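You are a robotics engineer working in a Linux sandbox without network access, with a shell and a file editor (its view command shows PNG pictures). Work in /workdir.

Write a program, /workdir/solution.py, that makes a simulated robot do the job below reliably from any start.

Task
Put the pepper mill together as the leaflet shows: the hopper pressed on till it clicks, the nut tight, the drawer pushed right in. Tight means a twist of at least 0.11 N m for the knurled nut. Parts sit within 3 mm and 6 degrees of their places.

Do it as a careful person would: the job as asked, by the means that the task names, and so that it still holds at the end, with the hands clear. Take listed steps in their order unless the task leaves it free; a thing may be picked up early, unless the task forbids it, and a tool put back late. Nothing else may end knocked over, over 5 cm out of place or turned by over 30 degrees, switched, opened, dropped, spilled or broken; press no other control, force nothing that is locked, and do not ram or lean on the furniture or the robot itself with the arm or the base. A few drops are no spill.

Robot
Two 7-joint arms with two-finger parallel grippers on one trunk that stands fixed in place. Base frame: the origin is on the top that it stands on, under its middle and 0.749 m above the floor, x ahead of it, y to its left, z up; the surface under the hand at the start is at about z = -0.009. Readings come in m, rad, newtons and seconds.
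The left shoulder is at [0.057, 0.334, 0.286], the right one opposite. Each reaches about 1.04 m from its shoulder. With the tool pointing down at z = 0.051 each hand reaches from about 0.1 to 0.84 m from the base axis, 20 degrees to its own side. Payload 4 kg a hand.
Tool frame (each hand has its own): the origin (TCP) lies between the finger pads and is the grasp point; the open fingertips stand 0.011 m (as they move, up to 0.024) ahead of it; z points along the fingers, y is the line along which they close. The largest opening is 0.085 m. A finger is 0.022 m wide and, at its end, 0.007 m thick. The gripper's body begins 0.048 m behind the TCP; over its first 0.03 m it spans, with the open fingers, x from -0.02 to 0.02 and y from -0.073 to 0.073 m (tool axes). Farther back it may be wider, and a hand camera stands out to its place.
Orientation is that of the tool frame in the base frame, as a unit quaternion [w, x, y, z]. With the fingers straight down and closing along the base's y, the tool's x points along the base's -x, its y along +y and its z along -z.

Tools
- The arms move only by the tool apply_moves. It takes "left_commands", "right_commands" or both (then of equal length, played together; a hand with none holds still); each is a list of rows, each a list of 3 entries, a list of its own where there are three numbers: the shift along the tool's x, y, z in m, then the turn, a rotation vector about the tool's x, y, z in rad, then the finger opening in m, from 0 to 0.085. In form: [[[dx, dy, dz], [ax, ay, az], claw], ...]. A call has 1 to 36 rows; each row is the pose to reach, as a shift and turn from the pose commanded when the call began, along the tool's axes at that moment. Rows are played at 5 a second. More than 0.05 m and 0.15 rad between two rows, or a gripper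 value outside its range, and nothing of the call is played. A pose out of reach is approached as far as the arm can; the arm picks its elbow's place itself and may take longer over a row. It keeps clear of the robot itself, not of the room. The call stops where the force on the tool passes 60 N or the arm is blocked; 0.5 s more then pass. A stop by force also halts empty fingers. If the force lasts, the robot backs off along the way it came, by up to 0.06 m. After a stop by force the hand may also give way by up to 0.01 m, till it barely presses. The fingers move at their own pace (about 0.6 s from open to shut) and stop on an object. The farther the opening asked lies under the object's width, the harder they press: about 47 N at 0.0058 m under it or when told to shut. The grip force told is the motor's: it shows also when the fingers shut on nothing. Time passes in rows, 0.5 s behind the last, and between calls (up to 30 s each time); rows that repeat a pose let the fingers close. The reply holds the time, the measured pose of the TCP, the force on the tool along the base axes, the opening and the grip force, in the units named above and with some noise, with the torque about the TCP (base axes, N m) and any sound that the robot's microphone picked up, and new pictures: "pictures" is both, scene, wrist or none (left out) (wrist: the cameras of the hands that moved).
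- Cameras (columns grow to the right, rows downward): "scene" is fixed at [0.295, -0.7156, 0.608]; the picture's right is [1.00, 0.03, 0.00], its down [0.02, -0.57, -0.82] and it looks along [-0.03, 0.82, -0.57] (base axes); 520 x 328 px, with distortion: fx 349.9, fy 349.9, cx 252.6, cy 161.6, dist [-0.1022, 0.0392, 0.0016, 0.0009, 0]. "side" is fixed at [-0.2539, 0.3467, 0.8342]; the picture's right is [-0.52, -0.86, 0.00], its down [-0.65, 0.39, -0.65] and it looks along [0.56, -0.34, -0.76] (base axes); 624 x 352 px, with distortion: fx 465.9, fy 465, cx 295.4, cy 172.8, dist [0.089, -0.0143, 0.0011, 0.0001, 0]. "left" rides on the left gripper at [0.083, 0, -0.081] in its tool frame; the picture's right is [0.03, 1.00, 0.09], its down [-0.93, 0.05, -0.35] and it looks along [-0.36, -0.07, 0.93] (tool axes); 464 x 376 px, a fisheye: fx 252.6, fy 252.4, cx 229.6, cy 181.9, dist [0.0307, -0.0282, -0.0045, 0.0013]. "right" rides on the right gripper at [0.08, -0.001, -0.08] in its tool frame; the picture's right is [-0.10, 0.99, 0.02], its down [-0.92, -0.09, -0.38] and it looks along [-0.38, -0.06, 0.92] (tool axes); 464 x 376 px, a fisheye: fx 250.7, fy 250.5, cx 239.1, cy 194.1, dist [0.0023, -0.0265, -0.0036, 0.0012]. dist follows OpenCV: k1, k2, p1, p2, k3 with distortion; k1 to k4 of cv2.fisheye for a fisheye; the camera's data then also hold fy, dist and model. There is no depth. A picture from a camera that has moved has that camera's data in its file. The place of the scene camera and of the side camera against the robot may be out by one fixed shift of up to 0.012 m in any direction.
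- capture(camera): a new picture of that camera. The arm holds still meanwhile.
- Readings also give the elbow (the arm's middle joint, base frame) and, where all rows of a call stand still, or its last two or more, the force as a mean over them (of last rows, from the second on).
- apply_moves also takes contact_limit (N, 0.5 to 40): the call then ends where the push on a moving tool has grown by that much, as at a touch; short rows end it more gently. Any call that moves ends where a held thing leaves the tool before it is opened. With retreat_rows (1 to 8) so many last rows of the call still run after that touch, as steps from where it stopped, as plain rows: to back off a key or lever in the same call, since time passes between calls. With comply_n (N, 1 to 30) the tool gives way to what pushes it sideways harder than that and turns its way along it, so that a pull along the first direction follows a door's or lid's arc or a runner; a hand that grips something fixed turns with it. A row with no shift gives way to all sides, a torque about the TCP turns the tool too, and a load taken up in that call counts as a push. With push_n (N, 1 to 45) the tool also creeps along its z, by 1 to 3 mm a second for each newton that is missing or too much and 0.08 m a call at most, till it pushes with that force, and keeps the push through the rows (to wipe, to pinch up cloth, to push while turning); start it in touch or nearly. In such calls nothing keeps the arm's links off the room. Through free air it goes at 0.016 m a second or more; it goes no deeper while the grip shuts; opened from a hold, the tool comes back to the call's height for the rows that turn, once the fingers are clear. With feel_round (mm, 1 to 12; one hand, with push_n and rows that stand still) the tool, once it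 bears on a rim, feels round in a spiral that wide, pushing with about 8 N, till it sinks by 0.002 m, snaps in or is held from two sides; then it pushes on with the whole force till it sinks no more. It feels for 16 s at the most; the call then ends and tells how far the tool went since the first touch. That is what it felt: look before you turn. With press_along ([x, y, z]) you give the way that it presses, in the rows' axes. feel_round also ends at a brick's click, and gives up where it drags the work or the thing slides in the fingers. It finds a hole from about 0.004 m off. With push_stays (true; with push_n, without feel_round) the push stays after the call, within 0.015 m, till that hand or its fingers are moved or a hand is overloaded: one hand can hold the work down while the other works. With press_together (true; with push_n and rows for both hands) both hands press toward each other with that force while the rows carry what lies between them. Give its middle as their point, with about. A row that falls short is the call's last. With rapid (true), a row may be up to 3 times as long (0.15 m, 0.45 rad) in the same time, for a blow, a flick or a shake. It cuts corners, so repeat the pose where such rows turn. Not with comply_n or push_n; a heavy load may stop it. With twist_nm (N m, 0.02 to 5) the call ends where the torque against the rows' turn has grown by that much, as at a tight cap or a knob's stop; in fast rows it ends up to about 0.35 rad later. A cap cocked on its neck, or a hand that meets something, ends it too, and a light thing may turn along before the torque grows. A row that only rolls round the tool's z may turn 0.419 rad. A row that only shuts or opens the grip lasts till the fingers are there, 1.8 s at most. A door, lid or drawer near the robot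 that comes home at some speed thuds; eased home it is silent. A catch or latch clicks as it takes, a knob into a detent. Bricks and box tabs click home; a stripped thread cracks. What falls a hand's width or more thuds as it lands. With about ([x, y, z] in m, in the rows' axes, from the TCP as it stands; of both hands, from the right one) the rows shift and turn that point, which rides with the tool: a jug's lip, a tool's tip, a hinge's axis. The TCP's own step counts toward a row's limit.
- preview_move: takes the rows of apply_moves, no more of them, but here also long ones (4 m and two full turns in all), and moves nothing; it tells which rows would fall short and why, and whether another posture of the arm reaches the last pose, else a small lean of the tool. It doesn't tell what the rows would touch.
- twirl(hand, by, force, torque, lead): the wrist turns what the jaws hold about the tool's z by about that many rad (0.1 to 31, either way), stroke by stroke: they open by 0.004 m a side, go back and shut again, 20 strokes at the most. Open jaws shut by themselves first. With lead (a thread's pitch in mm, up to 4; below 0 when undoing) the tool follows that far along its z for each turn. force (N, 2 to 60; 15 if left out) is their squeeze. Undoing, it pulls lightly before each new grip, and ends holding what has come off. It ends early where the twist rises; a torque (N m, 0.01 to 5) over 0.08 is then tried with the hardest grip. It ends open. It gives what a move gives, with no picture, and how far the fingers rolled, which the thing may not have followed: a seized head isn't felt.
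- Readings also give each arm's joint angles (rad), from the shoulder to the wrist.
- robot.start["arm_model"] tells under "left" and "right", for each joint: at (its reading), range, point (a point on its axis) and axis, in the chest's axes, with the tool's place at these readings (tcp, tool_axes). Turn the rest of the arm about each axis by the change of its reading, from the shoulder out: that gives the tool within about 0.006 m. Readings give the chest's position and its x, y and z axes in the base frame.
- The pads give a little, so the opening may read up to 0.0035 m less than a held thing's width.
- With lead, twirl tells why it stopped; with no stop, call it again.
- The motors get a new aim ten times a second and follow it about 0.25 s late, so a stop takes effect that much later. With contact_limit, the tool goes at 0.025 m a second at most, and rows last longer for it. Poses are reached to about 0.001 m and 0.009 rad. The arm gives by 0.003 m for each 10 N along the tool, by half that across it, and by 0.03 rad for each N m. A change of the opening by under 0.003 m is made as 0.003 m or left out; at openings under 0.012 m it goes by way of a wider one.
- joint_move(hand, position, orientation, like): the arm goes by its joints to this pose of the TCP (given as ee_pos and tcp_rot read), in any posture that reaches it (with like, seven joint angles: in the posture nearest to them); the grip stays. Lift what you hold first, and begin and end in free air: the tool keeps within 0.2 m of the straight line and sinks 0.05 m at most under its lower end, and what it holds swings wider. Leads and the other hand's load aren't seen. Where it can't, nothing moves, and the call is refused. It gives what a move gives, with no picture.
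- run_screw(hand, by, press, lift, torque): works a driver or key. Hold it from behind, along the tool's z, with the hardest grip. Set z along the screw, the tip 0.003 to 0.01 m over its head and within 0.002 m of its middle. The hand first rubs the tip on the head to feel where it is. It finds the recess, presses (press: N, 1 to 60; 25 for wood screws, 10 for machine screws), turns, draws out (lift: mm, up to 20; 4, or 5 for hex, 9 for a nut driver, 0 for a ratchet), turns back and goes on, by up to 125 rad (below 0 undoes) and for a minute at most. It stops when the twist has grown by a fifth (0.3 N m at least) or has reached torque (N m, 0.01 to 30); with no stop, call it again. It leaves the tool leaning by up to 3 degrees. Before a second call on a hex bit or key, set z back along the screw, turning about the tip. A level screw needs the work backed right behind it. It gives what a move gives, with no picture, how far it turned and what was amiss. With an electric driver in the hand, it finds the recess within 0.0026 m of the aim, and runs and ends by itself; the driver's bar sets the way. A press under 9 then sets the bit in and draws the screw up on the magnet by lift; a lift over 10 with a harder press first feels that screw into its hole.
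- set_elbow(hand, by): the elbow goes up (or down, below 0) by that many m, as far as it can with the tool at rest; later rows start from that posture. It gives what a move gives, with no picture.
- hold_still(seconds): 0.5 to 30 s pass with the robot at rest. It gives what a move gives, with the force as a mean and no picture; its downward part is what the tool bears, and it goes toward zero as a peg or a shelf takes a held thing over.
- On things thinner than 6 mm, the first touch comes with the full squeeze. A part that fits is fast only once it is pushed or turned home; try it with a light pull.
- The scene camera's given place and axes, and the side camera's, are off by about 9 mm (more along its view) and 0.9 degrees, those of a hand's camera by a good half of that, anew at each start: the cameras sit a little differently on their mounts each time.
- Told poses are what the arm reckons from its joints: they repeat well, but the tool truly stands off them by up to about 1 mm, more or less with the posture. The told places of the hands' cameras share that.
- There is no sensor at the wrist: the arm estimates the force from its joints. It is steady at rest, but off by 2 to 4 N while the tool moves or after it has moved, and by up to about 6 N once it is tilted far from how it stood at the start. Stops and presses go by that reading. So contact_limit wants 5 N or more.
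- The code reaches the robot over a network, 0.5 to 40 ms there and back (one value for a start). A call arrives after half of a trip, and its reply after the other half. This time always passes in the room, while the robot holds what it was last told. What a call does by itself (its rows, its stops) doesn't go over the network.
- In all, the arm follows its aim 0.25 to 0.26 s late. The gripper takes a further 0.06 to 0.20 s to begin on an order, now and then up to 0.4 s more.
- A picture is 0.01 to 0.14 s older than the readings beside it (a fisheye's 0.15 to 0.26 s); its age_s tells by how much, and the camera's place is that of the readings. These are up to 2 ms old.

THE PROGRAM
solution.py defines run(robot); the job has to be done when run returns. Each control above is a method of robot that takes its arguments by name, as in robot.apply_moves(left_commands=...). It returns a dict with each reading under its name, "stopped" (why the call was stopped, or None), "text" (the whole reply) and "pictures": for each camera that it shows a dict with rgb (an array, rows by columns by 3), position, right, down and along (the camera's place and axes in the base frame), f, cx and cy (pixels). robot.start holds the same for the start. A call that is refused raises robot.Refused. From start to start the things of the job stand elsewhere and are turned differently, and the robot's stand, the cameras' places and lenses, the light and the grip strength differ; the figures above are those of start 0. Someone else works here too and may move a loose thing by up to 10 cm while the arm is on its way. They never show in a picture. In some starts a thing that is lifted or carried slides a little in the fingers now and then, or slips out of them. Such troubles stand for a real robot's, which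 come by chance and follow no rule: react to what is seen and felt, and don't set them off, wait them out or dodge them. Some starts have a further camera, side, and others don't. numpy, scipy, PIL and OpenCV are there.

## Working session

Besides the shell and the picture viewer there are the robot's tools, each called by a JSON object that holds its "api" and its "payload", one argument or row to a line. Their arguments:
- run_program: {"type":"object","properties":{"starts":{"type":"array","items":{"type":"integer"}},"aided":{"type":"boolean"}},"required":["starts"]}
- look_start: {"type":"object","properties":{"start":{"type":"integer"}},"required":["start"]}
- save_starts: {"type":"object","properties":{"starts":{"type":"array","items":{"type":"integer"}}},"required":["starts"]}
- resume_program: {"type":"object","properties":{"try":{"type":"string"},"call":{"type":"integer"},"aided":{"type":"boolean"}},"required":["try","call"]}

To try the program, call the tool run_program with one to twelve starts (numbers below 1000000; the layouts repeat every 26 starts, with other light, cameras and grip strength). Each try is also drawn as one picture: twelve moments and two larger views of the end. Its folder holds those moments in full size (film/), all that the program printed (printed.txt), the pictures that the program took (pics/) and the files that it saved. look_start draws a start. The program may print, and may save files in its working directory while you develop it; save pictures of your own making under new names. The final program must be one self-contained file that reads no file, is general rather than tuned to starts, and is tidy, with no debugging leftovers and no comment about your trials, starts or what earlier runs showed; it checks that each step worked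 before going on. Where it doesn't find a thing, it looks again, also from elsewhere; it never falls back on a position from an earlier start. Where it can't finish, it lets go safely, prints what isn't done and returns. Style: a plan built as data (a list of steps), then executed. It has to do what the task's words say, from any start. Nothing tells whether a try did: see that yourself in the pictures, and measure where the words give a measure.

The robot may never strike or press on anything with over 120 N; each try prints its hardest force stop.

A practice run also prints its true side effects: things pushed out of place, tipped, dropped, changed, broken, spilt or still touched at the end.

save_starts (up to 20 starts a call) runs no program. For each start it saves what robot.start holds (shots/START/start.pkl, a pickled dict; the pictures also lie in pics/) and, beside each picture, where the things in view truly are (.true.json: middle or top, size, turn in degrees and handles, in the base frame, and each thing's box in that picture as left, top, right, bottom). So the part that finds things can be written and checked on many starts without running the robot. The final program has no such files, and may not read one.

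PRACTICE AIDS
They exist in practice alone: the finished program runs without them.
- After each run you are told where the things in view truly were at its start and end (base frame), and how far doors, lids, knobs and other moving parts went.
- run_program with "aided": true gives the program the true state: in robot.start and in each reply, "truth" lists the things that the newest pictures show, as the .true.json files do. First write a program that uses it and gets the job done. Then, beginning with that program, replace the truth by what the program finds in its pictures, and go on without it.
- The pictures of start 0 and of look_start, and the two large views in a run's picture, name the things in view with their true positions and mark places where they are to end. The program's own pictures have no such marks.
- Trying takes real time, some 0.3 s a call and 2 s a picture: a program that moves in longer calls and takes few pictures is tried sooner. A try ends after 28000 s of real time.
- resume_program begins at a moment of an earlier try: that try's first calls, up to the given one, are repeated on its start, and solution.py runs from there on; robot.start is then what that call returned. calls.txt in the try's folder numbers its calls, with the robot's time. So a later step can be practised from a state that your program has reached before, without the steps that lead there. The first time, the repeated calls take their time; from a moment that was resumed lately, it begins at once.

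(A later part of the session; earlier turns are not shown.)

View /tmp/m.png

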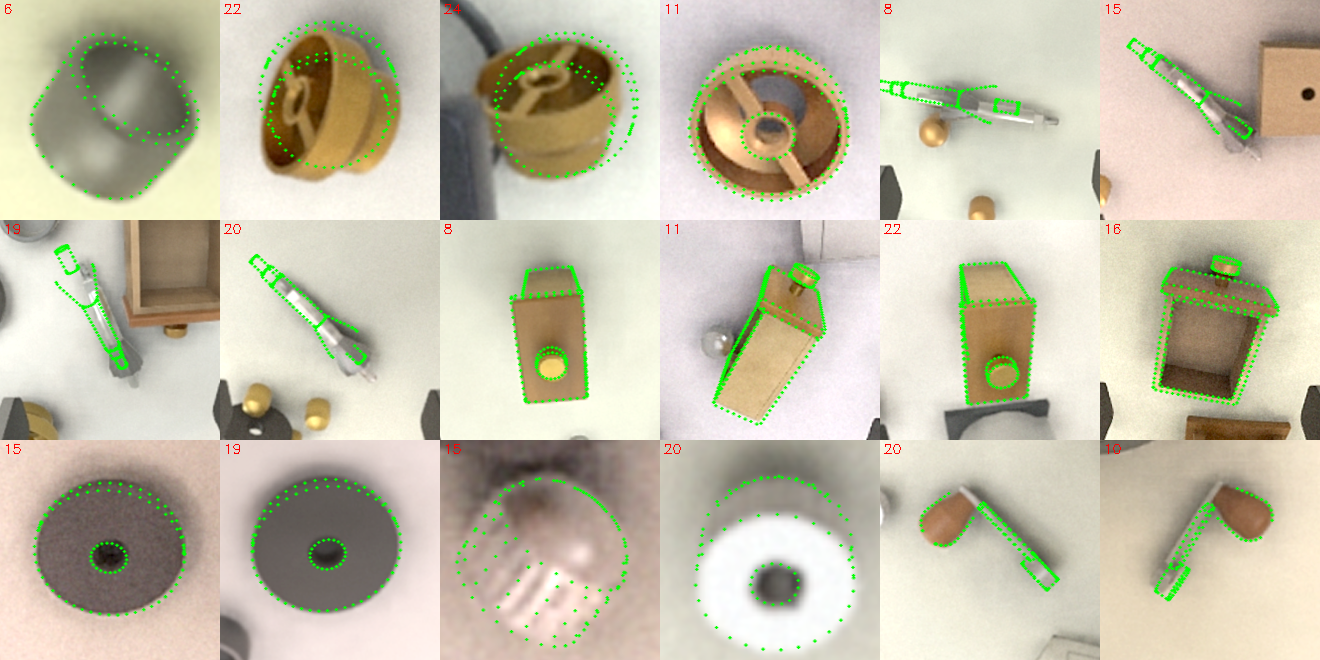

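```bash
cd /workdir; wc -l dev/src/*; cat dev/build.sh; cat dev/src/10_geometry.py dev/src/20_arm.py
```

```text
  141 dev/src/10_geometry.py
  246 dev/src/20_arm.py
  194 dev/src/30_view.py
   87 dev/src/40_shapes.py
  146 dev/src/45_parts.py
  299 dev/src/50_scene.py
  300 dev/src/60_hands.py
  434 dev/src/70_steps.py
 1847 total
#!/bin/bash
cd /workdir
if [ "$1" = final ]; then cat dev/src/*.py | grep -v '# DEBUG$' > solution.py; else cat dev/src/*.py dev/debug.py $1 > solution.py; fi
python -c "import solution" && wc -l solution.py; rm -rf __pycache__
"""Puts a pepper mill together with two arms, by sight and by touch.

The hand cameras survey the table, the parts are measured by fitting edge models to the
pictures, and the steps of PLAN (at the end of the file) are carried out and checked one by one.
Lengths are in m, angles in rad, and a pose is a 4 x 4 matrix in the base frame.
"""
import copy
import functools
import itertools
from dataclasses import dataclass

import cv2
import numpy as np
from scipy import linalg, ndimage, spatial
from scipy.spatial.transform import Rotation

UP = np.array([0.0, 0.0, 1.0])


class Setback(Exception):
    """A step did not work out; it may be tried again."""


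# ---------------------------------------------------------------------------- geometry

def wrap(angle):
    return (angle + np.pi) % (2 * np.pi) - np.pi


def length(v):
    return np.linalg.norm(v, axis=-1)


def unit(v):
    return v / (length(v)[..., None] + 1e-12)


def level(angle):
    """The horizontal unit vector with this bearing."""
    return np.stack([np.cos(angle), np.sin(angle), np.zeros_like(angle, float)], -1)


def bearing(v):
    return np.arctan2(v[..., 1], v[..., 0])


def around(count):
    return np.arange(count) * 2 * np.pi / count


def rotation(vector):
    vector = np.array(vector, float)
    return Rotation.from_rotvec(vector.reshape(-1, 3)).as_matrix().reshape(vector.shape + (3,))


def about(axis, angle):
    """Rotations about a coordinate axis (0, 1, 2)."""
    return rotation(np.multiply.outer(angle, np.eye(3)[axis]))


def pose(position=(0, 0, 0), axes=np.eye(3)):
    position, axes = np.asarray(position, float), np.asarray(axes)
    out = np.zeros(np.broadcast_shapes(position.shape[:-1], axes.shape[:-2]) + (4, 4))
    out[..., :3, :3], out[..., :3, 3], out[..., 3, 3] = axes, position, 1
    return out


def place_of(frame):
    return frame[..., :3, 3]


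def yaw_of(frame):
    return bearing(frame[..., :3, 0])


def tilt_of(frame):
    return np.arccos(np.clip(frame[..., 2, 2], -1, 1))


def carry(frame, points):
    """Points (n, 3) given in a frame, or in each of many frames, in the frame's parent."""
    return np.asarray(points) @ np.swapaxes(frame[..., :3, :3], -1, -2) + frame[..., None, :3, 3]


def shifted(frame, shift):
    return pose(place_of(frame) + shift, frame[..., :3, :3])


def spun(frame, angle):
    """The frame turned about its own z axis."""
    return frame @ pose(axes=about(2, angle))


def step_between(start, end):
    """Shift and rotation vector that lead from one pose to another, in the first one's axes."""
    change = np.linalg.inv(start) @ end
    return place_of(change), Rotation.from_matrix(change[..., :3, :3]).as_rotvec()


def straight(start, end, stride=0.04):
    """Poses along the straight way from start (left out) to end."""
    shift, turn = step_between(start, end)
    count = int(max(1, np.ceil(length(shift) / stride), np.ceil(length(turn) / 0.13)))
    share = np.arange(1, count + 1)[:, None] / count
    return start @ pose(share * shift, rotation(share * turn))


@dataclass
class Solid:
    """A box about a frame's origin whose upright edges are rounded, if need be to a cylinder."""
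    frame: np.ndarray
    half: tuple
    rounding: float = 0.0

    def moved(self, frame, scale=1.0):
        return Solid(frame @ pose(place_of(self.frame) * scale, self.frame[:3, :3]),
                     np.multiply(self.half, scale), self.rounding * scale)

    def distance(self, points):
        local = np.abs((points - place_of(self.frame)) @ self.frame[:3, :3]) - self.half
        x, y, z = local[..., 0] + self.rounding, local[..., 1] + self.rounding, local[..., 2]
        side = np.hypot(x.clip(0), y.clip(0)) + np.maximum(x, y).clip(None, 0) - self.rounding
        return np.hypot(side.clip(0), z.clip(0)) + np.maximum(side, z).clip(None, 0)


def rod(start, end, radius):
    start, end = np.asarray(start, float), np.asarray(end, float)
    axes = Rotation.align_vectors([end - start], [UP])[0].as_matrix()
    return Solid(pose((start + end) / 2, axes), (radius, radius, length(end - start) / 2), radius)


def clearance(solids, centres, radii):
    """The least gap between balls (..., n, 3) and any of the solids, up to 0.05 m."""
    points = centres.reshape(-1, 3)
    gaps, squares = np.ones(len(points)), (points * points).sum(1)
    for solid in solids:
        middle, reach = place_of(solid.frame), length(solid.half) + np.max(radii) + 0.05
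        near = np.nonzero(squares - points @ (2 * middle) < reach ** 2 - middle @ middle)[0]
        if len(near):
            gaps[near] = np.minimum(gaps[near], solid.distance(points[near]))
    return (gaps.reshape(centres.shape[:-1]) - radii).min(-1).clip(None, 0.05)

# ---------------------------------------------------------------------------- the arms

UPPER_ARM, FOREARM, WRIST_TO_TCP = 0.4208, 0.3143, 0.3095
WIDE_OPEN = 0.085
CAMERA = (0.082, 0, -0.08)
PARKED = np.array([0.0, 0.0, 0.0, 0.9, 0.0, 1.2, 0.0])
TRUNK = [rod((0, 0, -0.02), (0, 0, 0.06), 0.053),
         Solid(pose((-0.026, 0, 0.09)), (0.095, 0.032, 0.032), 0.005),
         rod((-0.01, 0, 0.1), (-0.23, 0, 1.0), 0.02)]


def fingertips(opening):
    """How far the fingertips stand ahead of the TCP: the fingers swing on links."""
    link = 0.0571
    return 0.0238 - link * (1 - np.sqrt(1 - (opening / 2 / link - 0.106) ** 2))


def hand_balls(opening):
    """Balls (x, y, z, radius) in the tool frame that cover the hand, its camera and the wrist."""
    tip, half = fingertips(opening), opening / 2
    side = [(x, half + 0.005, tip - back, 0.007) for x in (-0.005, 0.005)
            for back in (0.006, 0.018, 0.03)]
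    side += [(0, half + 0.012, tip - 0.046, 0.016), (0, 0.033 + half * 0.55, tip - 0.068, 0.02),
             (0, 0.044 + half * 0.25, -0.078, 0.021), (0, 0.012, -0.087, 0.036),
             (0.056, 0.024, -0.165, 0.028)]
    middle = [(0, 0, -0.115, 0.042), (0, 0, -0.145, 0.043), (0, 0, -0.18, 0.046),
              (0, 0, -0.22, 0.048), (0, 0, -0.26, 0.052), (0, 0, -0.31, 0.06),
              (0.087, 0, -0.092, 0.022), (0.055, 0, -0.1, 0.014), (-0.044, 0, -0.105, 0.027)]
    return np.array(side + [(x, -y, z, r) for x, y, z, r in side] + middle)


def hand_axes(heading, lean=0.0, toward=0.0):
    """Fingers down and the camera on the heading's side; then the fingers lean toward a bearing."""
    tip = -np.asarray(lean)[..., None] * level(np.asarray(toward) + np.pi / 2)
    return rotation(tip) @ about(2, heading) @ np.diag([1.0, -1.0, -1.0])


class Arm:
    """One arm: its readings, its elbow-up kinematics and its moves.

    Postures are seven angles counted about +z and +y of the upright arm; `signs` turns them into
    the robot's own joint angles.
    """

    def __init__(self, rig, name):
        self.rig, self.name = rig, name
        self.side = 1 if name == "left" else -1
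        self.signs = np.array([-self.side, 1, self.side, 1, self.side, 1, self.side])
        foot = rig.model[name]["point"][0]
        self.shoulder = np.array([foot[0], foot[1], 0.0]) + rig.readings["chest position"]
        self.claw = min(self.width, WIDE_OPEN)
        self.load = np.zeros((0, 4))

    def reading(self, what):
        return np.array(self.rig.readings[f"{self.name}_{what}"])

    @property
    def tool(self):
        axes = Rotation.from_quat(np.roll(self.reading("tcp_rot"), -1)).as_matrix()
        return pose(self.reading("ee_pos"), axes)

    @property
    def width(self):
        return float(self.reading("width"))

    @property
    def posture(self):
        return self.reading("joint angles") * self.signs

    def solve(self, tools):
        """Postures for tool poses, and how far each stays from its joints' ends (below 0: out)."""
        wrist = place_of(tools) - WRIST_TO_TCP * tools[..., :3, 2] - self.shoulder
        fold = (length(wrist) ** 2 - UPPER_ARM ** 2 - FOREARM ** 2) / (2 * UPPER_ARM * FOREARM)
        elbow = np.arccos(np.clip(fold, np.cos(2.5), np.cos(0.3)))
        swing = bearing(wrist)
        lift = (np.arctan2(length(wrist[..., :2]), wrist[..., 2])
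                - np.arctan2(FOREARM * np.sin(elbow), UPPER_ARM + FOREARM * np.cos(elbow)))
        rest = about(1, -lift - elbow) @ about(2, -swing) @ tools[..., :3, :3] @ about(2, np.pi)
        twist = wrap(2 * bearing(rest[..., 2])) / 2
        rest = about(2, -twist) @ rest
        bend = np.arctan2(rest[..., 0, 2], rest[..., 2, 2])
        roll = np.arctan2(rest[..., 1, 0], rest[..., 1, 1])
        margin = np.min([(fold - np.cos(2.5)) * 2, (np.cos(0.3) - fold) * 2, 2.0 - np.abs(bend),
                         2.95 - np.abs(roll), 2.9 - np.abs(swing)], 0)
        return np.stack([swing, lift, 0 * lift, elbow, twist, bend, roll], -1), margin

    def links(self, postures):
        """The elbow, the wrist and the tool's pose in these postures."""
        axes, joints = np.eye(3), [self.shoulder]
        for pair, reach in enumerate((UPPER_ARM, FOREARM, WRIST_TO_TCP)):
            axes = axes @ about(2, postures[..., 2 * pair]) @ about(1, postures[..., 2 * pair + 1])
            joints.append(joints[-1] + reach * axes[..., 2])
        return joints[1], joints[2], pose(joints[3], axes @ about(2, postures[..., 6] + np.pi))

    def column(self):
        foot = self.shoulder * (1, 1, 0)
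        return [rod(foot - 0.02 * UP, self.shoulder + 0.05 * UP, 0.048),
                Solid(pose(foot), (0.052, 0.052, 0.01)),
                rod(self.shoulder - 0.06 * UP, self.shoulder + 0.06 * UP, 0.068)]

    def solids(self, tool=None):
        """The arm above its column, as it stands or with the tool in another pose."""
        elbow = self.reading("elbow") if tool is None else self.links(self.solve(tool)[0])[0]
        palm, wrist = carry(self.tool if tool is None else tool, [(0, 0, -0.05), (0, 0, -WRIST_TO_TCP)])
        return [rod(self.shoulder, elbow, 0.06), rod(elbow, wrist, 0.06), rod(wrist, palm, 0.06)]

    def balls(self, tools, opening):
        """Centres and radii of balls that cover the hand, its load and the forearm in each pose."""
        balls = np.vstack([hand_balls(opening), self.load])
        elbow, wrist, _ = self.links(self.solve(tools)[0])
        forearm = np.linspace(elbow, wrist, 5, endpoint=False, axis=-2)
        return np.concatenate([carry(tools, balls[:, :3]), forearm], -2), np.r_[balls[:, 3], [0.055] * 5]

    def room(self, tools, solids, opening=None):
        return clearance(solids, *self.balls(tools, self.width if opening is None else opening))

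    def rows(self, shifts, turns, **options):
        rows = [[list(map(float, s)), list(map(float, t)), float(self.claw)]
                for s, t in zip(shifts, turns)]
        return self.rig.call("apply_moves", **{self.name + "_commands": rows}, **options)

    def follow(self, tools, **options):
        """Plays a run of poses; tells whether something stopped it."""
        for first in range(0, len(tools), 22):
            if self.rows(*step_between(self.tool, tools[first:first + 22]), **options)["stopped"]:
                return True
            if not self.is_at(tools[first:first + 22][-1], 0.008, 0.018):
                return first + 22 < len(tools)
        return False

    def is_at(self, tool, within, within_turn):
        shift, turn = step_between(self.tool, tool)
        return length(shift) < within and length(turn) < within_turn

    def line(self, tool, stride=0.04, **options):
        return self.follow(straight(self.tool, tool, stride), **options)

    def nudge(self, shift, stride=0.04, **options):
        return self.line(shifted(self.tool, shift), stride, **options)

    def creep(self, tool, stride=0.002, limit=7):
        """Goes slowly toward a pose; tells whether it touched something on the way."""
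        return self.line(tool, stride, contact_limit=limit)

    def home_in(self, tool, back=UP):
        """Comes up to a pose in shorter and shorter steps, each of which takes out the last one's error."""
        for gap in (0.008, 0.004, 0.002, 0.0):
            if self.creep(shifted(tool, gap * back), 0.005, 9):
                raise Setback(f"the {self.name} hand touched something too early")

    def rest(self, count=1, **options):
        return self.rows(np.zeros((count, 3)), np.zeros((count, 3)), **options)

    def fingers(self, opening):
        self.claw = float(np.clip(opening, 0, WIDE_OPEN))
        self.rest()

    def swing_path(self, start, end):
        """Tool poses along the even sweep of the joints between two postures."""
        for count in range(1, 200):
            tools = self.links(np.linspace(start, end, count + 1))[2]
            shift, turn = step_between(tools[:-1], tools[1:])
            if length(shift).max() < 0.04 and length(turn).max() < 0.13:
                break
        return tools[1:]

    def route(self, goal, solids):
        """The lowest roomy way to a pose, in three legs: up, across and down."""
        start, best = self.tool, (-np.inf, None)
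        for height, folded in itertools.chain(((h, False) for h in np.arange(0, 0.5, 0.04)),
                                              ((h, True) for h in (0.2, 0.3, 0.42))):
            ends = np.array([shifted(t, UP * max(0, height - t[2, 3])) for t in (start, goal)])
            postures, margins = self.solve(ends)
            ends = np.where(margins[:, None, None] < 0, self.links(postures)[2], ends)
            stops = list(postures)
            if folded:
                stops[1:1] = [np.array([q[0], 0, 0, 1.5, 0, 1.6, q[6]]) for q in postures]
            across = np.concatenate([self.swing_path(a, b) for a, b in zip(stops, stops[1:])])
            across[-1] = ends[1]
            legs = straight(start, ends[0], 0.03), across, straight(ends[1], goal, 0.03)
            gaps = [self.room(leg, solids).min() for leg in legs]
            given = self.room(np.array([start, goal]), solids).clip(None, 0.01) - 0.002
            score = min(gaps[1] - 0.025, 0) + min(gaps[0] - given[0], 0) + min(gaps[2] - given[1], 0)
            if score > best[0] + 0.002:
                best = score, legs
            if score == 0:
                break
        return best[1]

    def straighten(self, tool):
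        """In free air: brings the arm to its elbow-up posture for this pose if it has strayed."""
        posture = self.solve(tool)[0]
        stray = np.abs(posture - self.posture)
        if stray[2] > 0.4 or stray[4:].max() > 1.2 or not self.is_at(tool, 0.015, 0.05):
            quaternion = np.roll(Rotation.from_matrix(tool[:3, :3]).as_quat(), 1)
            try:
                self.rig.call("joint_move", hand=self.name, position=place_of(tool).tolist(),
                              orientation=quaternion.tolist(), like=(posture * self.signs).tolist())
            except Setback:
                if not self.is_at(tool, 0.03, 0.1):
                    raise

    def travel(self, goal, solids):
        """Goes to a pose through free air."""
        rise, across, _ = self.route(goal, solids)
        if not self.is_at(rise[-1], 0.002, 0.02) and self.follow(rise):
            raise Setback(f"the {self.name} hand was stopped on its way up")
        self.follow(np.concatenate([straight(self.tool, across[0]), across[1:]]))
        if self.rig.reply["stopped"]:
            raise Setback(f"the {self.name} hand was stopped: {self.rig.reply['stopped']}")
        self.straighten(across[-1])
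        if self.line(goal, 0.03) or not self.is_at(goal, 0.006, 0.04):
            raise Setback(f"the {self.name} hand did not get to its place")

    def park(self, solids):
        if np.abs(self.solve(self.tool)[0] - PARKED)[:4].max() > 0.2:
            posture = PARKED.copy()
            posture[6] = np.clip(self.solve(self.tool)[0][6], -2, 2)
            self.travel(self.links(posture)[2], solids)


class Rig:
    """The robot, its newest readings and its two arms."""

    def __init__(self, robot):
        self.robot, self.reply, self.model = robot, robot.start, robot.start["arm_model"]
        self.readings = dict(robot.start)
        self.arms = [Arm(self, "left"), Arm(self, "right")]
        self.heard = ""

    def call(self, control, **arguments):
        try:
            self.reply = getattr(self.robot, control)(**arguments)
        except self.robot.Refused as refusal:
            raise Setback(f"{control} was refused: {refusal}") from refusal
        self.readings.update(self.reply)
        self.heard += str(self.reply.get("heard", ""))
        return self.reply

    def other(self, arm):
        return self.arms[arm is self.arms[0]]

    def fixed_solids(self):
        return TRUNK + self.arms[0].column() + self.arms[1].column()
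```

```bash
cd /workdir; cat dev/src/30_view.py dev/src/40_shapes.py dev/src/45_parts.py
```

```text
# ---------------------------------------------------------------------------- pictures

MOUNT_SPREAD = np.array([0.003, 0.003, 0.005, 0.006, 0.006, 0.006])
WARM, BLACK, GREY, BUSY, BARE = range(5)


def sample(image, pixels):
    """Bilinear values of an image at pixels (..., 2); zero outside of it."""
    flat = np.float32(pixels).reshape(-1, 2)
    padded = np.resize(flat, (len(flat) // 1024 + 1, 1024, 2))
    values = cv2.remap(image, padded, None, cv2.INTER_LINEAR).reshape(-1, *image.shape[2:])
    return values[:len(flat)].reshape(pixels.shape[:-1] + image.shape[2:])


def ramp(values, low, high):
    return np.clip((values - low) / (high - low), 0, 1)


def blur(image, sigma):
    return cv2.GaussianBlur(np.float32(image), (0, 0), sigma)


class View:
    """A picture of a hand's fisheye camera.

    `mount` is the shift and turn by which that camera sits off its told place; all views of one
    camera share it. `hidden` are balls (x, y, z, radius) in the base frame that block the view.
    """

    def __init__(self, picture, mount, hidden):
        axes = np.column_stack([picture[name] for name in ("right", "down", "along")])
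        self.told = pose(picture["position"], Rotation.from_matrix(axes).as_matrix())
        self.mount = mount
        self.focal = np.array([picture["f"], picture["fy"]])
        self.centre = np.array([picture["cx"], picture["cy"]])
        self.lens = np.r_[np.array(picture["dist"])[::-1], 1.0]
        self.rgb = np.asarray(picture["rgb"])
        self.pixels = np.indices(self.rgb.shape[1::-1]).T.astype(float)
        rays = self.rays(self.pixels)
        black = ndimage.label(blur(self.rgb.max(-1), 1) < 12)[0]
        corners = np.isin(black, black[[0, 0, -1, -1], [0, -1, 0, -1]]) & (black > 0)
        usable = ~ndimage.binary_dilation(corners, iterations=9)
        for ball in hidden:
            toward = ball[:3] - self.place
            usable &= rays @ toward < np.sqrt(max(toward @ toward - ball[3] ** 2, 1e-6))
        self.usable = np.float32(ndimage.binary_erosion(usable))

    @property
    def frame(self):
        return self.told @ pose(self.mount[:3], rotation(self.mount[3:]))

    @property
    def place(self):
        return place_of(self.frame)

    def project(self, points):
        frame = self.frame
        local = (points - place_of(frame)) @ frame[:3, :3]
        aside = np.hypot(local[..., 0], local[..., 1]) + 1e-12
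        angle = np.arctan2(aside, local[..., 2])
        radius = angle * np.polyval(self.lens, np.minimum(angle, 1.3) ** 2)
        return self.centre + self.focal * local[..., :2] * (radius / aside)[..., None]

    def rays(self, pixels):
        flat = (pixels - self.centre) / self.focal
        angles = np.linspace(0, 1.4, 300)
        angle = np.interp(length(flat), angles * np.polyval(self.lens, angles ** 2), angles)[..., None]
        return np.concatenate([unit(flat) * np.sin(angle), np.cos(angle)], -1) @ self.frame[:3, :3].T

    def without(self, points):
        """This view with the patch left out that a thing with these corners covers."""
        rest = copy.copy(self)
        hull = cv2.convexHull(np.int32(self.project(points).round()))
        rest.usable = cv2.polylines(cv2.fillConvexPoly(self.usable.copy(), hull, 0), [hull], True, 0, 3)
        return rest

    def tones(self):
        """How far each pixel is WARM, BLACK, GREY, BUSY or BARE, judged against the table."""
        logs = np.log(blur(self.rgb, 0.6) + 6)
        light, warmth = logs.mean(-1), logs[..., 0] - logs[..., 2]
        uneven = blur(np.hypot(*np.gradient(blur(light, 0.9))), 1.0)
        usable = self.usable > 0
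        bright = usable & (light > np.percentile(light[usable], 70) - 0.5)
        warmth -= np.percentile(blur(warmth, 2)[bright], 30)
        bare = bright & (np.abs(blur(warmth, 2)) < 0.12) & (blur(uneven, 2) < 0.012)
        dark = blur(light * bare, 16) / (blur(bare, 16) + 1e-9) - light
        warm = ramp(warmth, 0.15, 0.35)
        cool = [ramp(dark, 0.5, 0.8), ramp(dark, 0.2, 0.45), ramp(uneven, 0.012, 0.035)]
        cool.append((1 - ramp(dark, 0.3, 0.5)) * (1 - ramp(uneven, 0.018, 0.03)))
        return np.dstack([warm] + [(1 - warm) * tone for tone in cool]).astype(np.float32)

    def gradients(self):
        light = blur((self.rgb / (np.percentile(self.rgb, 75) + 10)) ** 2, 0.7)
        gain = 0.5 / np.sqrt(blur(light.mean(-1), 4) + 0.02)[..., None]
        vivid = 2 * light - light.mean(-1, keepdims=True)
        return [gain * gradient for gradient in np.gradient(vivid, axis=(1, 0))]

    def edges_near(self, pixels, across, reach):
        """For each pixel: how far off the likeliest edge lies along `across`, and how clear it is."""
        offsets = np.arange(-np.ceil(2 * reach) - 1, np.ceil(2 * reach) + 1.1, 0.5)
        line = pixels[:, None] + offsets[:, None] * across[:, None]
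        by_column, by_row = (sample(gradient, line) for gradient in self.gradients)
        column, row = across.T[..., None, None]
        steep = length(by_column * column + by_row * row)
        clear = steep ** 2 / (steep ** 2 + 6 * length(by_column * row - by_row * column) ** 2 + 3e-4)
        before, at, after = steep[:, :-2], steep[:, 1:-1], steep[:, 2:]
        clear = (clear * (sample(self.usable, line) > 0.99))[:, 1:-1] * ((at > before) & (at >= after))
        offset = offsets[1:-1] + 0.25 * (after - before) / np.maximum(2 * at - before - after, 1e-6)
        merit = clear * np.sqrt(at) * np.exp(-0.5 * (offsets[1:-1] / reach) ** 2)
        best = np.arange(len(pixels)), merit.argmax(1)
        return offset[best] * (clear[best] > 0), clear[best]

    def features(self):
        grey = np.sqrt(blur(self.rgb.mean(-1), 0.5))
        grey = np.uint8(np.clip(grey / np.percentile(grey, 90) * 235, 0, 255))
        finder = cv2.SIFT_create(900, 4, 0.02, 10, 1.3, enable_precise_upscale=True)
        spots, looks = finder.detectAndCompute(grey, np.uint8(blur(self.usable, 3) > 0.95))
        if not spots:
            return np.zeros((0, 2)), np.zeros((0, 128))
        return np.array([spot.pt for spot in spots]), unit(np.sqrt(looks))


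def tones_at(views, points):
    """The tones that the views show at these points, steep views counting most, and how well
    each point is seen (about 1 for each view from straight above)."""
    total, seen = 0.0, 0.0
    for view in views:
        pixels = view.project(points)
        weight = sample(view.usable, pixels) * unit(view.place - points)[..., 2].clip(0) ** 6
        total, seen = total + weight[..., None] * sample(view.tones, pixels), seen + weight
    return total / (seen[..., None] + 1e-9), seen


def crossing(first, first_rays, second, second_rays):
    """Where rays of two views pass each other, and the angle by which they miss."""
    base, normal = second.place - first.place, np.cross(first_rays, second_rays)
    square = (normal * normal).sum(-1) + 1e-12
    near = (np.cross(base, second_rays) * normal).sum(-1) / square
    far = (np.cross(base, first_rays) * normal).sum(-1) / square
    spread = np.hypot(length(np.cross(base, first_rays)), length(np.cross(base, second_rays)))
    miss = np.where(np.minimum(near, far) > 0.05, normal @ base / spread, 1.0)
    return first.place + near[..., None] * first_rays, miss


def match(first, second, tolerance):
    """The pixels in two views of features that look alike and may be one point in the room."""
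    (spots, looks), (other_spots, other_looks) = first.features, second.features
    likeness = looks @ other_looks.T
    if not likeness.size:
        return spots[:0], spots[:0]
    mine, other = np.nonzero((likeness > 0.88) & (likeness > likeness.max(0) - 0.01)
                             & (likeness > likeness.max(1)[:, None] - 0.01))
    spots, other_spots = spots[mine], other_spots[other]
    points, miss = crossing(first, first.rays(spots), second, second.rays(other_spots))
    good = (np.abs(miss) < tolerance) & (np.abs(points[:, 2] - 0.14) < 0.19)
    return spots[good], other_spots[good]


def slopes(function, vectors, step=1e-5):
    """A function's values and their derivatives by the entries of the vectors that it reads."""
    values, columns = function(), []
    for vector in vectors:
        for index in range(len(vector)):
            vector[index] += step
            columns.append((function() - values) / step)
            vector[index] -= step
    return values, np.array(columns).T


def calibrate(views, mounts):
    """Adjusts the cameras' mounts till matched rays meet.

    Returns what is then known of the mounts (an inverse covariance) and the points where they meet.
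    """
    pairs = [(a, b, *match(a, b, 0.025)) for a, b in itertools.combinations(views, 2)
             if 0.05 < length(a.place - b.place) < 0.45]

    def crossings():
        found = [crossing(a, a.rays(mine), b, b.rays(other)) for a, b, mine, other in pairs]
        return [np.concatenate(column) for column in zip(*found)]

    prior = np.diag(np.tile(MOUNT_SPREAD, 2) ** -2.0)
    for scale in np.geomspace(0.012, 0.0015, 7):
        miss, jacobian = slopes(lambda: crossings()[1], [mounts])
        weighted = jacobian.T * (np.abs(jacobian).max(1) < 100) / (scale + miss ** 2 / scale) ** 2 / 8
        known = prior + weighted @ jacobian
        mounts -= np.linalg.solve(known, prior @ mounts + weighted @ miss)
    points, miss = crossings()
    return known, points[np.abs(miss) < 0.003]


# ---------------------------------------------------------------------------- edge models

MM = 0.001


class Shape:
    """Solids, points of their sharp edges (each with the edge's direction) and rings of points
    on their round faces (each with its normal)."""

    def __init__(self, solids=(), edges=(), rings=()):
        self.solids = list(solids)
        self.edges, self.rings = np.reshape(edges, (-1, 2, 3)), np.reshape(rings, (-1, 60, 2, 3))

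    def __add__(self, other):
        return Shape(self.solids + other.solids, np.vstack([self.edges, other.edges]),
                     np.vstack([self.rings, other.rings]))

    def moved(self, frame):
        axes, shift = frame[:3, :3], np.array([place_of(frame), np.zeros(3)])
        return Shape([solid.moved(frame) for solid in self.solids],
                     self.edges @ axes.T + shift, self.rings @ axes.T + shift)

    def at(self, x=0, z=0, axes=np.eye(3)):
        return self.moved(pose((x * MM, 0, z * MM), axes))

    @property
    def points(self):
        return np.vstack([self.edges[:, 0], self.rings[:, ::10, 0].reshape(-1, 3)])

    def outline(self, eye):
        """The points that show as edges from this eye, their directions, and which are sharp."""
        facing = ((eye - self.rings[:, :, 0]) * self.rings[:, :, 1]).sum(-1) > 0
        joined = length(self.rings - np.roll(self.rings, 1, 0))[..., 0] < 0.004
        rim = (facing != np.roll(facing, 1, 1)) | (facing != np.roll(facing, 1, 0)) & joined
        marks = np.vstack([self.edges, self.rings[rim]])
        shown = np.nonzero(in_sight(marks[:, 0], eye, self.solids))[0]
        return marks[shown, 0], marks[shown, 1], shown < len(self.edges)


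def in_sight(points, eye, solids, reach=0.12):
    ray = points[:, None] + unit(eye - points)[:, None] * np.geomspace(MM, reach, 30)[:, None]
    return clearance(solids, ray, 0) > -0.0004


def box(xs, width, zs):
    """A box, in mm; with no depth or no height, a rectangle drawn on another shape."""
    low, high = np.array([xs, (-width / 2, width / 2), zs]).T * MM
    size, edges = high - low, []
    for axis in np.nonzero(size)[0]:
        count = int(size[axis] / 0.004) + 1
        shares = [(0, 1) if extent else (0,) for extent in size]
        shares[axis] = (np.arange(count) + 0.5) / count
        edges += [(low + size * share, np.eye(3)[axis]) for share in itertools.product(*shares)]
    return Shape([Solid(pose(low + size / 2), size / 2)] if size.all() else [], edges)


def circle(radius, z):
    turn = around(int(14 + 1.2 * radius))
    return Shape(edges=np.stack([(radius * level(turn) + z * UP) * MM, level(turn + np.pi / 2)], 1))


def turned(*profile):
    """The round faces of a turned part; its profile is given as (radius, z) in mm, going up."""
    solids, rings, outward = [], [], level(around(60))
    for (r0, z0), (r1, z1) in zip(profile, profile[1:]):
        solids.append(rod(z0 * MM * UP, z1 * MM * UP, min(r0, r1) * MM))
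        count = int(np.hypot(r1 - r0, z1 - z0) / 3) + 1
        for share in (np.arange(count) + 0.5) / count:
            points = (r0 + share * (r1 - r0)) * outward + (z0 + share * (z1 - z0)) * UP
            rings.append(np.stack([points * MM, unit((z1 - z0) * outward + (r0 - r1) * UP)], 1))
    return Shape(solids, rings=rings)


def drum(radius, z0, z1):
    return turned((radius, z0), (radius, z1)) + circle(radius, z0) + circle(radius, z1)


def dome(radius, z0, z1):
    arc = np.linspace(0, 1.2, 6)
    return turned(*zip(radius * np.cos(arc), z0 + (z1 - z0) * np.sin(arc)))


def knurl(radius, z0, z1):
    return Shape(edges=[((radius * level(turn) + z * UP) * MM, UP)
                        for turn in around(14) for z in np.linspace(z0, z1, 4)])


# ---------------------------------------------------------------------------- the parts

def disc(x, z, *radii):
    return np.vstack([radius * level(around(6 + 2 * radius)) + (x, 0, z) for radius in radii]) * MM


def border(xs, width, z, *insets):
    return np.vstack([box((xs[0] + d, xs[1] - d), width - 2 * d, (z, z)).points for d in insets])


@dataclass
class Grip:
    """A way to hold a part, in mm: the width held, and where the fingertips are on the part."""
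    width: float
    z: float
    x: float = 0.0
    headings: tuple = tuple(around(24))
    copies: int = 1  # how often the grip repeats round the part
    spare: float = 16.0  # how much wider the fingers open

    def holds(self, size, lean):
        """The tool's poses in the part's frame; the hand leans about its closing line."""
        headings = np.array(self.headings)
        tips = (np.array([self.x, 0, self.z]) * MM * size + 0.011 * abs(np.sin(lean)) * UP
                + np.clip(0.03 * lean, -0.008, 0.008) * level(headings))
        holds = pose(tips, hand_axes(headings, lean, headings))
        holds = holds @ pose(-fingertips(self.width * MM * size) * UP)
        return np.concatenate([spun(pose(), turn) @ holds for turn in around(self.copies)])


@dataclass(eq=False)
class Kind:
    """A part at its usual size, in mm: z is 0 at its foot, and x points to its front or its knob."""
    name: str
    shape: Shape
    patches: list  # (level points, a tone, whether it shows there)
    sides: int = 0  # how often its patches repeat in a turn; 0 if they are round
    guesses: int = 1  # how many turns of it only its edges tell apart
    grips: tuple = ()  # the first is the one to mount it with
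    entry: float = 0.0  # its foot's height in the mill where it first has to fit,
    seat: float = 0.0  # where it is home,
    leeway: float = 2.8  # and how far above that it cannot have got stuck

    def __post_init__(self):
        self.part, self.within, self.forms = self, pose(), [self]

    def may_lie(self, tilt, waist, width, spin=0, slope=0, grip_z=None, marks=Shape(), **changes):
        """Adds the form that the part takes when it has fallen over by `tilt` degrees.

        That form's x points to the part's top, and its origin lies under the waist (x, z), which
        is where the fingers take it, across `width`.
        """
        axes = Rotation.from_euler("zyx", (spin, tilt, slope), degrees=True).as_matrix()
        points, middle = self.shape.points @ axes.T, axes @ (waist[0], 0, waist[1]) * MM
        within = pose(-np.r_[middle[:2], points[:, 2].min()], axes)
        points = points + place_of(within)
        centre, rays = (points.min(0) + points.max(0)) / 2, level(around(48))
        sides = spatial.ConvexHull((points - centre)[:, :2]).equations
        rim = rays / (rays[:, :2] @ sides[:, :2].T / -sides[:, 2]).max(1)[:, None]
        tone, grip_z = self.patches[0][1], grip_z or max(1, (middle[2] + within[2, 3]) / MM - 13)
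        patches = [(centre + np.vstack([0.4 * rim, 0.8 * rim]), tone, True),
                   (centre + rim + 0.013 * rays, tone, False)]
        patches += [(centre + 0.5 * rim, other, False) for _, other, _ in self.patches if other != tone]
        form = Kind(self.name, (self.shape + marks).moved(within),
                    grips=[Grip(width, grip_z, 0, FORE_AND_AFT)], **{"patches": patches, **changes})
        form.part, form.within = self, within
        if tilt == 180 and not form.sides:
            form.grips[0].headings = Grip.headings
        self.forms.append(form)


FORE_AND_AFT, SIDEWAYS = (0, np.pi), (np.pi / 2, -np.pi / 2)
MILL = Kind(
    "mill",
    box((-46.2, 46.2), 92.4, (0, 10.3)) + box((-39, 39), 78, (10.3, 72.7))
    + box((-45, 45), 90, (72.7, 80)),
    [(border((-45, 45), 90, 80, 3, 8), WARM, True),
     (border((-45, 45), 90, 80, -6, -25), WARM, False)],
    sides=4)
CASE = Kind(
    "case", MILL.shape + circle(20.3, 79.7) + circle(17.5, 79.7),
    MILL.patches + [(disc(0, 80, 25), WARM, True), (disc(0, 80, 32), WARM, True),
                    (disc(0, 80, 18), WARM, False)],
    sides=4, grips=[Grip(32, 72, 29, SIDEWAYS, copies=4)])
BLOCK = Kind(
    "spindle block", box((-29.5, 29.5), 59, (0, 19.7)) + turned((4.9, 42), (4.9, 77)),
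    [(border((-29, 29), 58, 20, 3, 8), WARM, True), (border((-29, 29), 58, 20, -6), WARM, False),
     ((35 * level(around(4) + np.pi / 4) + 20 * UP) * MM, WARM, True)],
    sides=4)
SPINDLE = Kind(
    "spindle",
    drum(3.6, 0, 14) + turned((11.5, 15), (11.5, 18), (5.5, 37)) + drum(4.9, 37, 75)
    + box((-3.5, 3.5), 7, (75, 84)) + drum(3, 84, 95),
    [(disc(0, 20, 8), BUSY, True), (disc(0, 20, 8), WARM, False)],
    grips=[Grip(10, 56)], entry=72, seat=49, leeway=7)
RING = Kind(
    "burr ring", drum(16.1, 0, 19.7) + circle(13.4, 19.7) + circle(13.4, 0),
    [(disc(0, 12, 4, 9, 13), GREY, True), (disc(0, 12, 26), GREY, False)],
    grips=[Grip(32.5, 11.5)], entry=80, seat=70, leeway=4)
HOPPER = Kind(
    "hopper", drum(28.4, 20, 33.2) + circle(25.4, 33.2) + circle(9.4, 33.2) + drum(22, 0, 8),
    [(disc(0, 28, 8, 20, 25), WARM, True), (disc(0, 28, 35), WARM, False)],
    grips=[Grip(56.5, 11)], entry=112, seat=80, leeway=4)
LID = Kind(
    "lid", drum(28.5, 0, 6) + circle(6.8, 11) + circle(6.8, 0),
    [(disc(0, 6, 12, 19, 25), BLACK, True), (disc(0, 6, 34), BLACK, False)],
    grips=[Grip(57, 1)], entry=134, seat=113, leeway=6)
CRANK = Kind(
    "crank", drum(10.3, 0, 8.3) + box((-3.8, 3.8), 7.6, (8.3, 8.3)) + box((10, 49), 10.6, (0, 3.7))
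    + (turned((8.7, 8), (11.2, 23.5)) + dome(11.2, 23.5, 33.5)).at(56.6),
    [(disc(56.6, 20, 3, 7), WARM, True), (disc(56.6, 20, 18), WARM, False),
     (disc(0, 6, 4, 10), BUSY, True), (border((14, 40), 10, 6, 0), BUSY, True),
     (border((-20, 80), 40, 6, 0), BUSY, False)],
    sides=1, grips=[Grip(20.5, 1, 0, FORE_AND_AFT), Grip(22, 13, 56.6)],
    entry=144, seat=124, leeway=3.3)
NUT = Kind(
    "nut", drum(10.9, 0, 11.7) + dome(10.4, 11.7, 18) + circle(3.3, 0),
    [(disc(0, 12, 3, 6, 10), BUSY, True), (disc(0, 12, 3, 7), WARM, False),
     (disc(0, 12, 3, 7), BLACK, False), (disc(0, 6, 25), BUSY, False)],
    grips=[Grip(21.5, 2.5)], entry=144, seat=139)
DRAWER_FRONT = box((33.7, 39), 62.2, (0, 35.7)) + drum(7.4, 48.3, 54.3).at(0, 18.3, about(1, np.pi / 2))
DRAWER = Kind(
    "drawer", box((-35, 33.7), 56.8, (0, 31)) + box((-31, 29.7), 48.8, (31, 31)) + DRAWER_FRONT,
    [(border((-35, 39), 57, 28, 3, 10, 18, 25), WARM, True), (disc(50, 20, 3), WARM, True),
     (border((-35, 41), 57, 28, -6), WARM, False)],
    sides=1, guesses=2, grips=[Grip(62.5, 12, 34, FORE_AND_AFT), Grip(57, 12, 0, FORE_AND_AFT),
                               Grip(4, 18, -33, SIDEWAYS)], seat=10)
ON_THE_TABLE = (LID, CASE, DRAWER, BLOCK, HOPPER, CRANK, RING, NUT)

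SPINDLE.may_lie(97, (0, 58), 10, sides=1, guesses=2)
RING.may_lie(90, (0, 10), 32.5, guesses=7)
HOPPER.may_lie(71, (0, 26), 56.5, guesses=12)
HOPPER.may_lie(180, (0, 26), 56.5)
LID.may_lie(171.5, (0, 3), 57, guesses=6)
NUT.may_lie(86, (0, 7), 21.5, marks=knurl(10.9, 2, 10), guesses=12)
NUT.may_lie(180, (0, 6), 21.5)
DRAWER.may_lie(90, (36, 18), 62.5, spin=180, sides=2, guesses=2)
DRAWER.may_lie(176, (0, 16), 57, spin=180, sides=2, guesses=2)
for way in (1, -1):
    DRAWER.may_lie(90, (2, 16), 74, spin=90 * way, grip_z=41, sides=2, guesses=2)
    CRANK.may_lie(75, (56.6, 23.5), 22, spin=90 * way, slope=-4 * way, sides=1, patches=[
        (disc(-2, 11, 3, 7), WARM, True), (disc(-2, 11, 22), WARM, False),
        (np.linspace((-21, -15 * way, 8), (-21, -62 * way, 8), 16) * MM, BUSY, True),
        (np.linspace((-3, -22 * way, 8), (-3, -62 * way, 8), 16) * MM, BUSY, False)])
```

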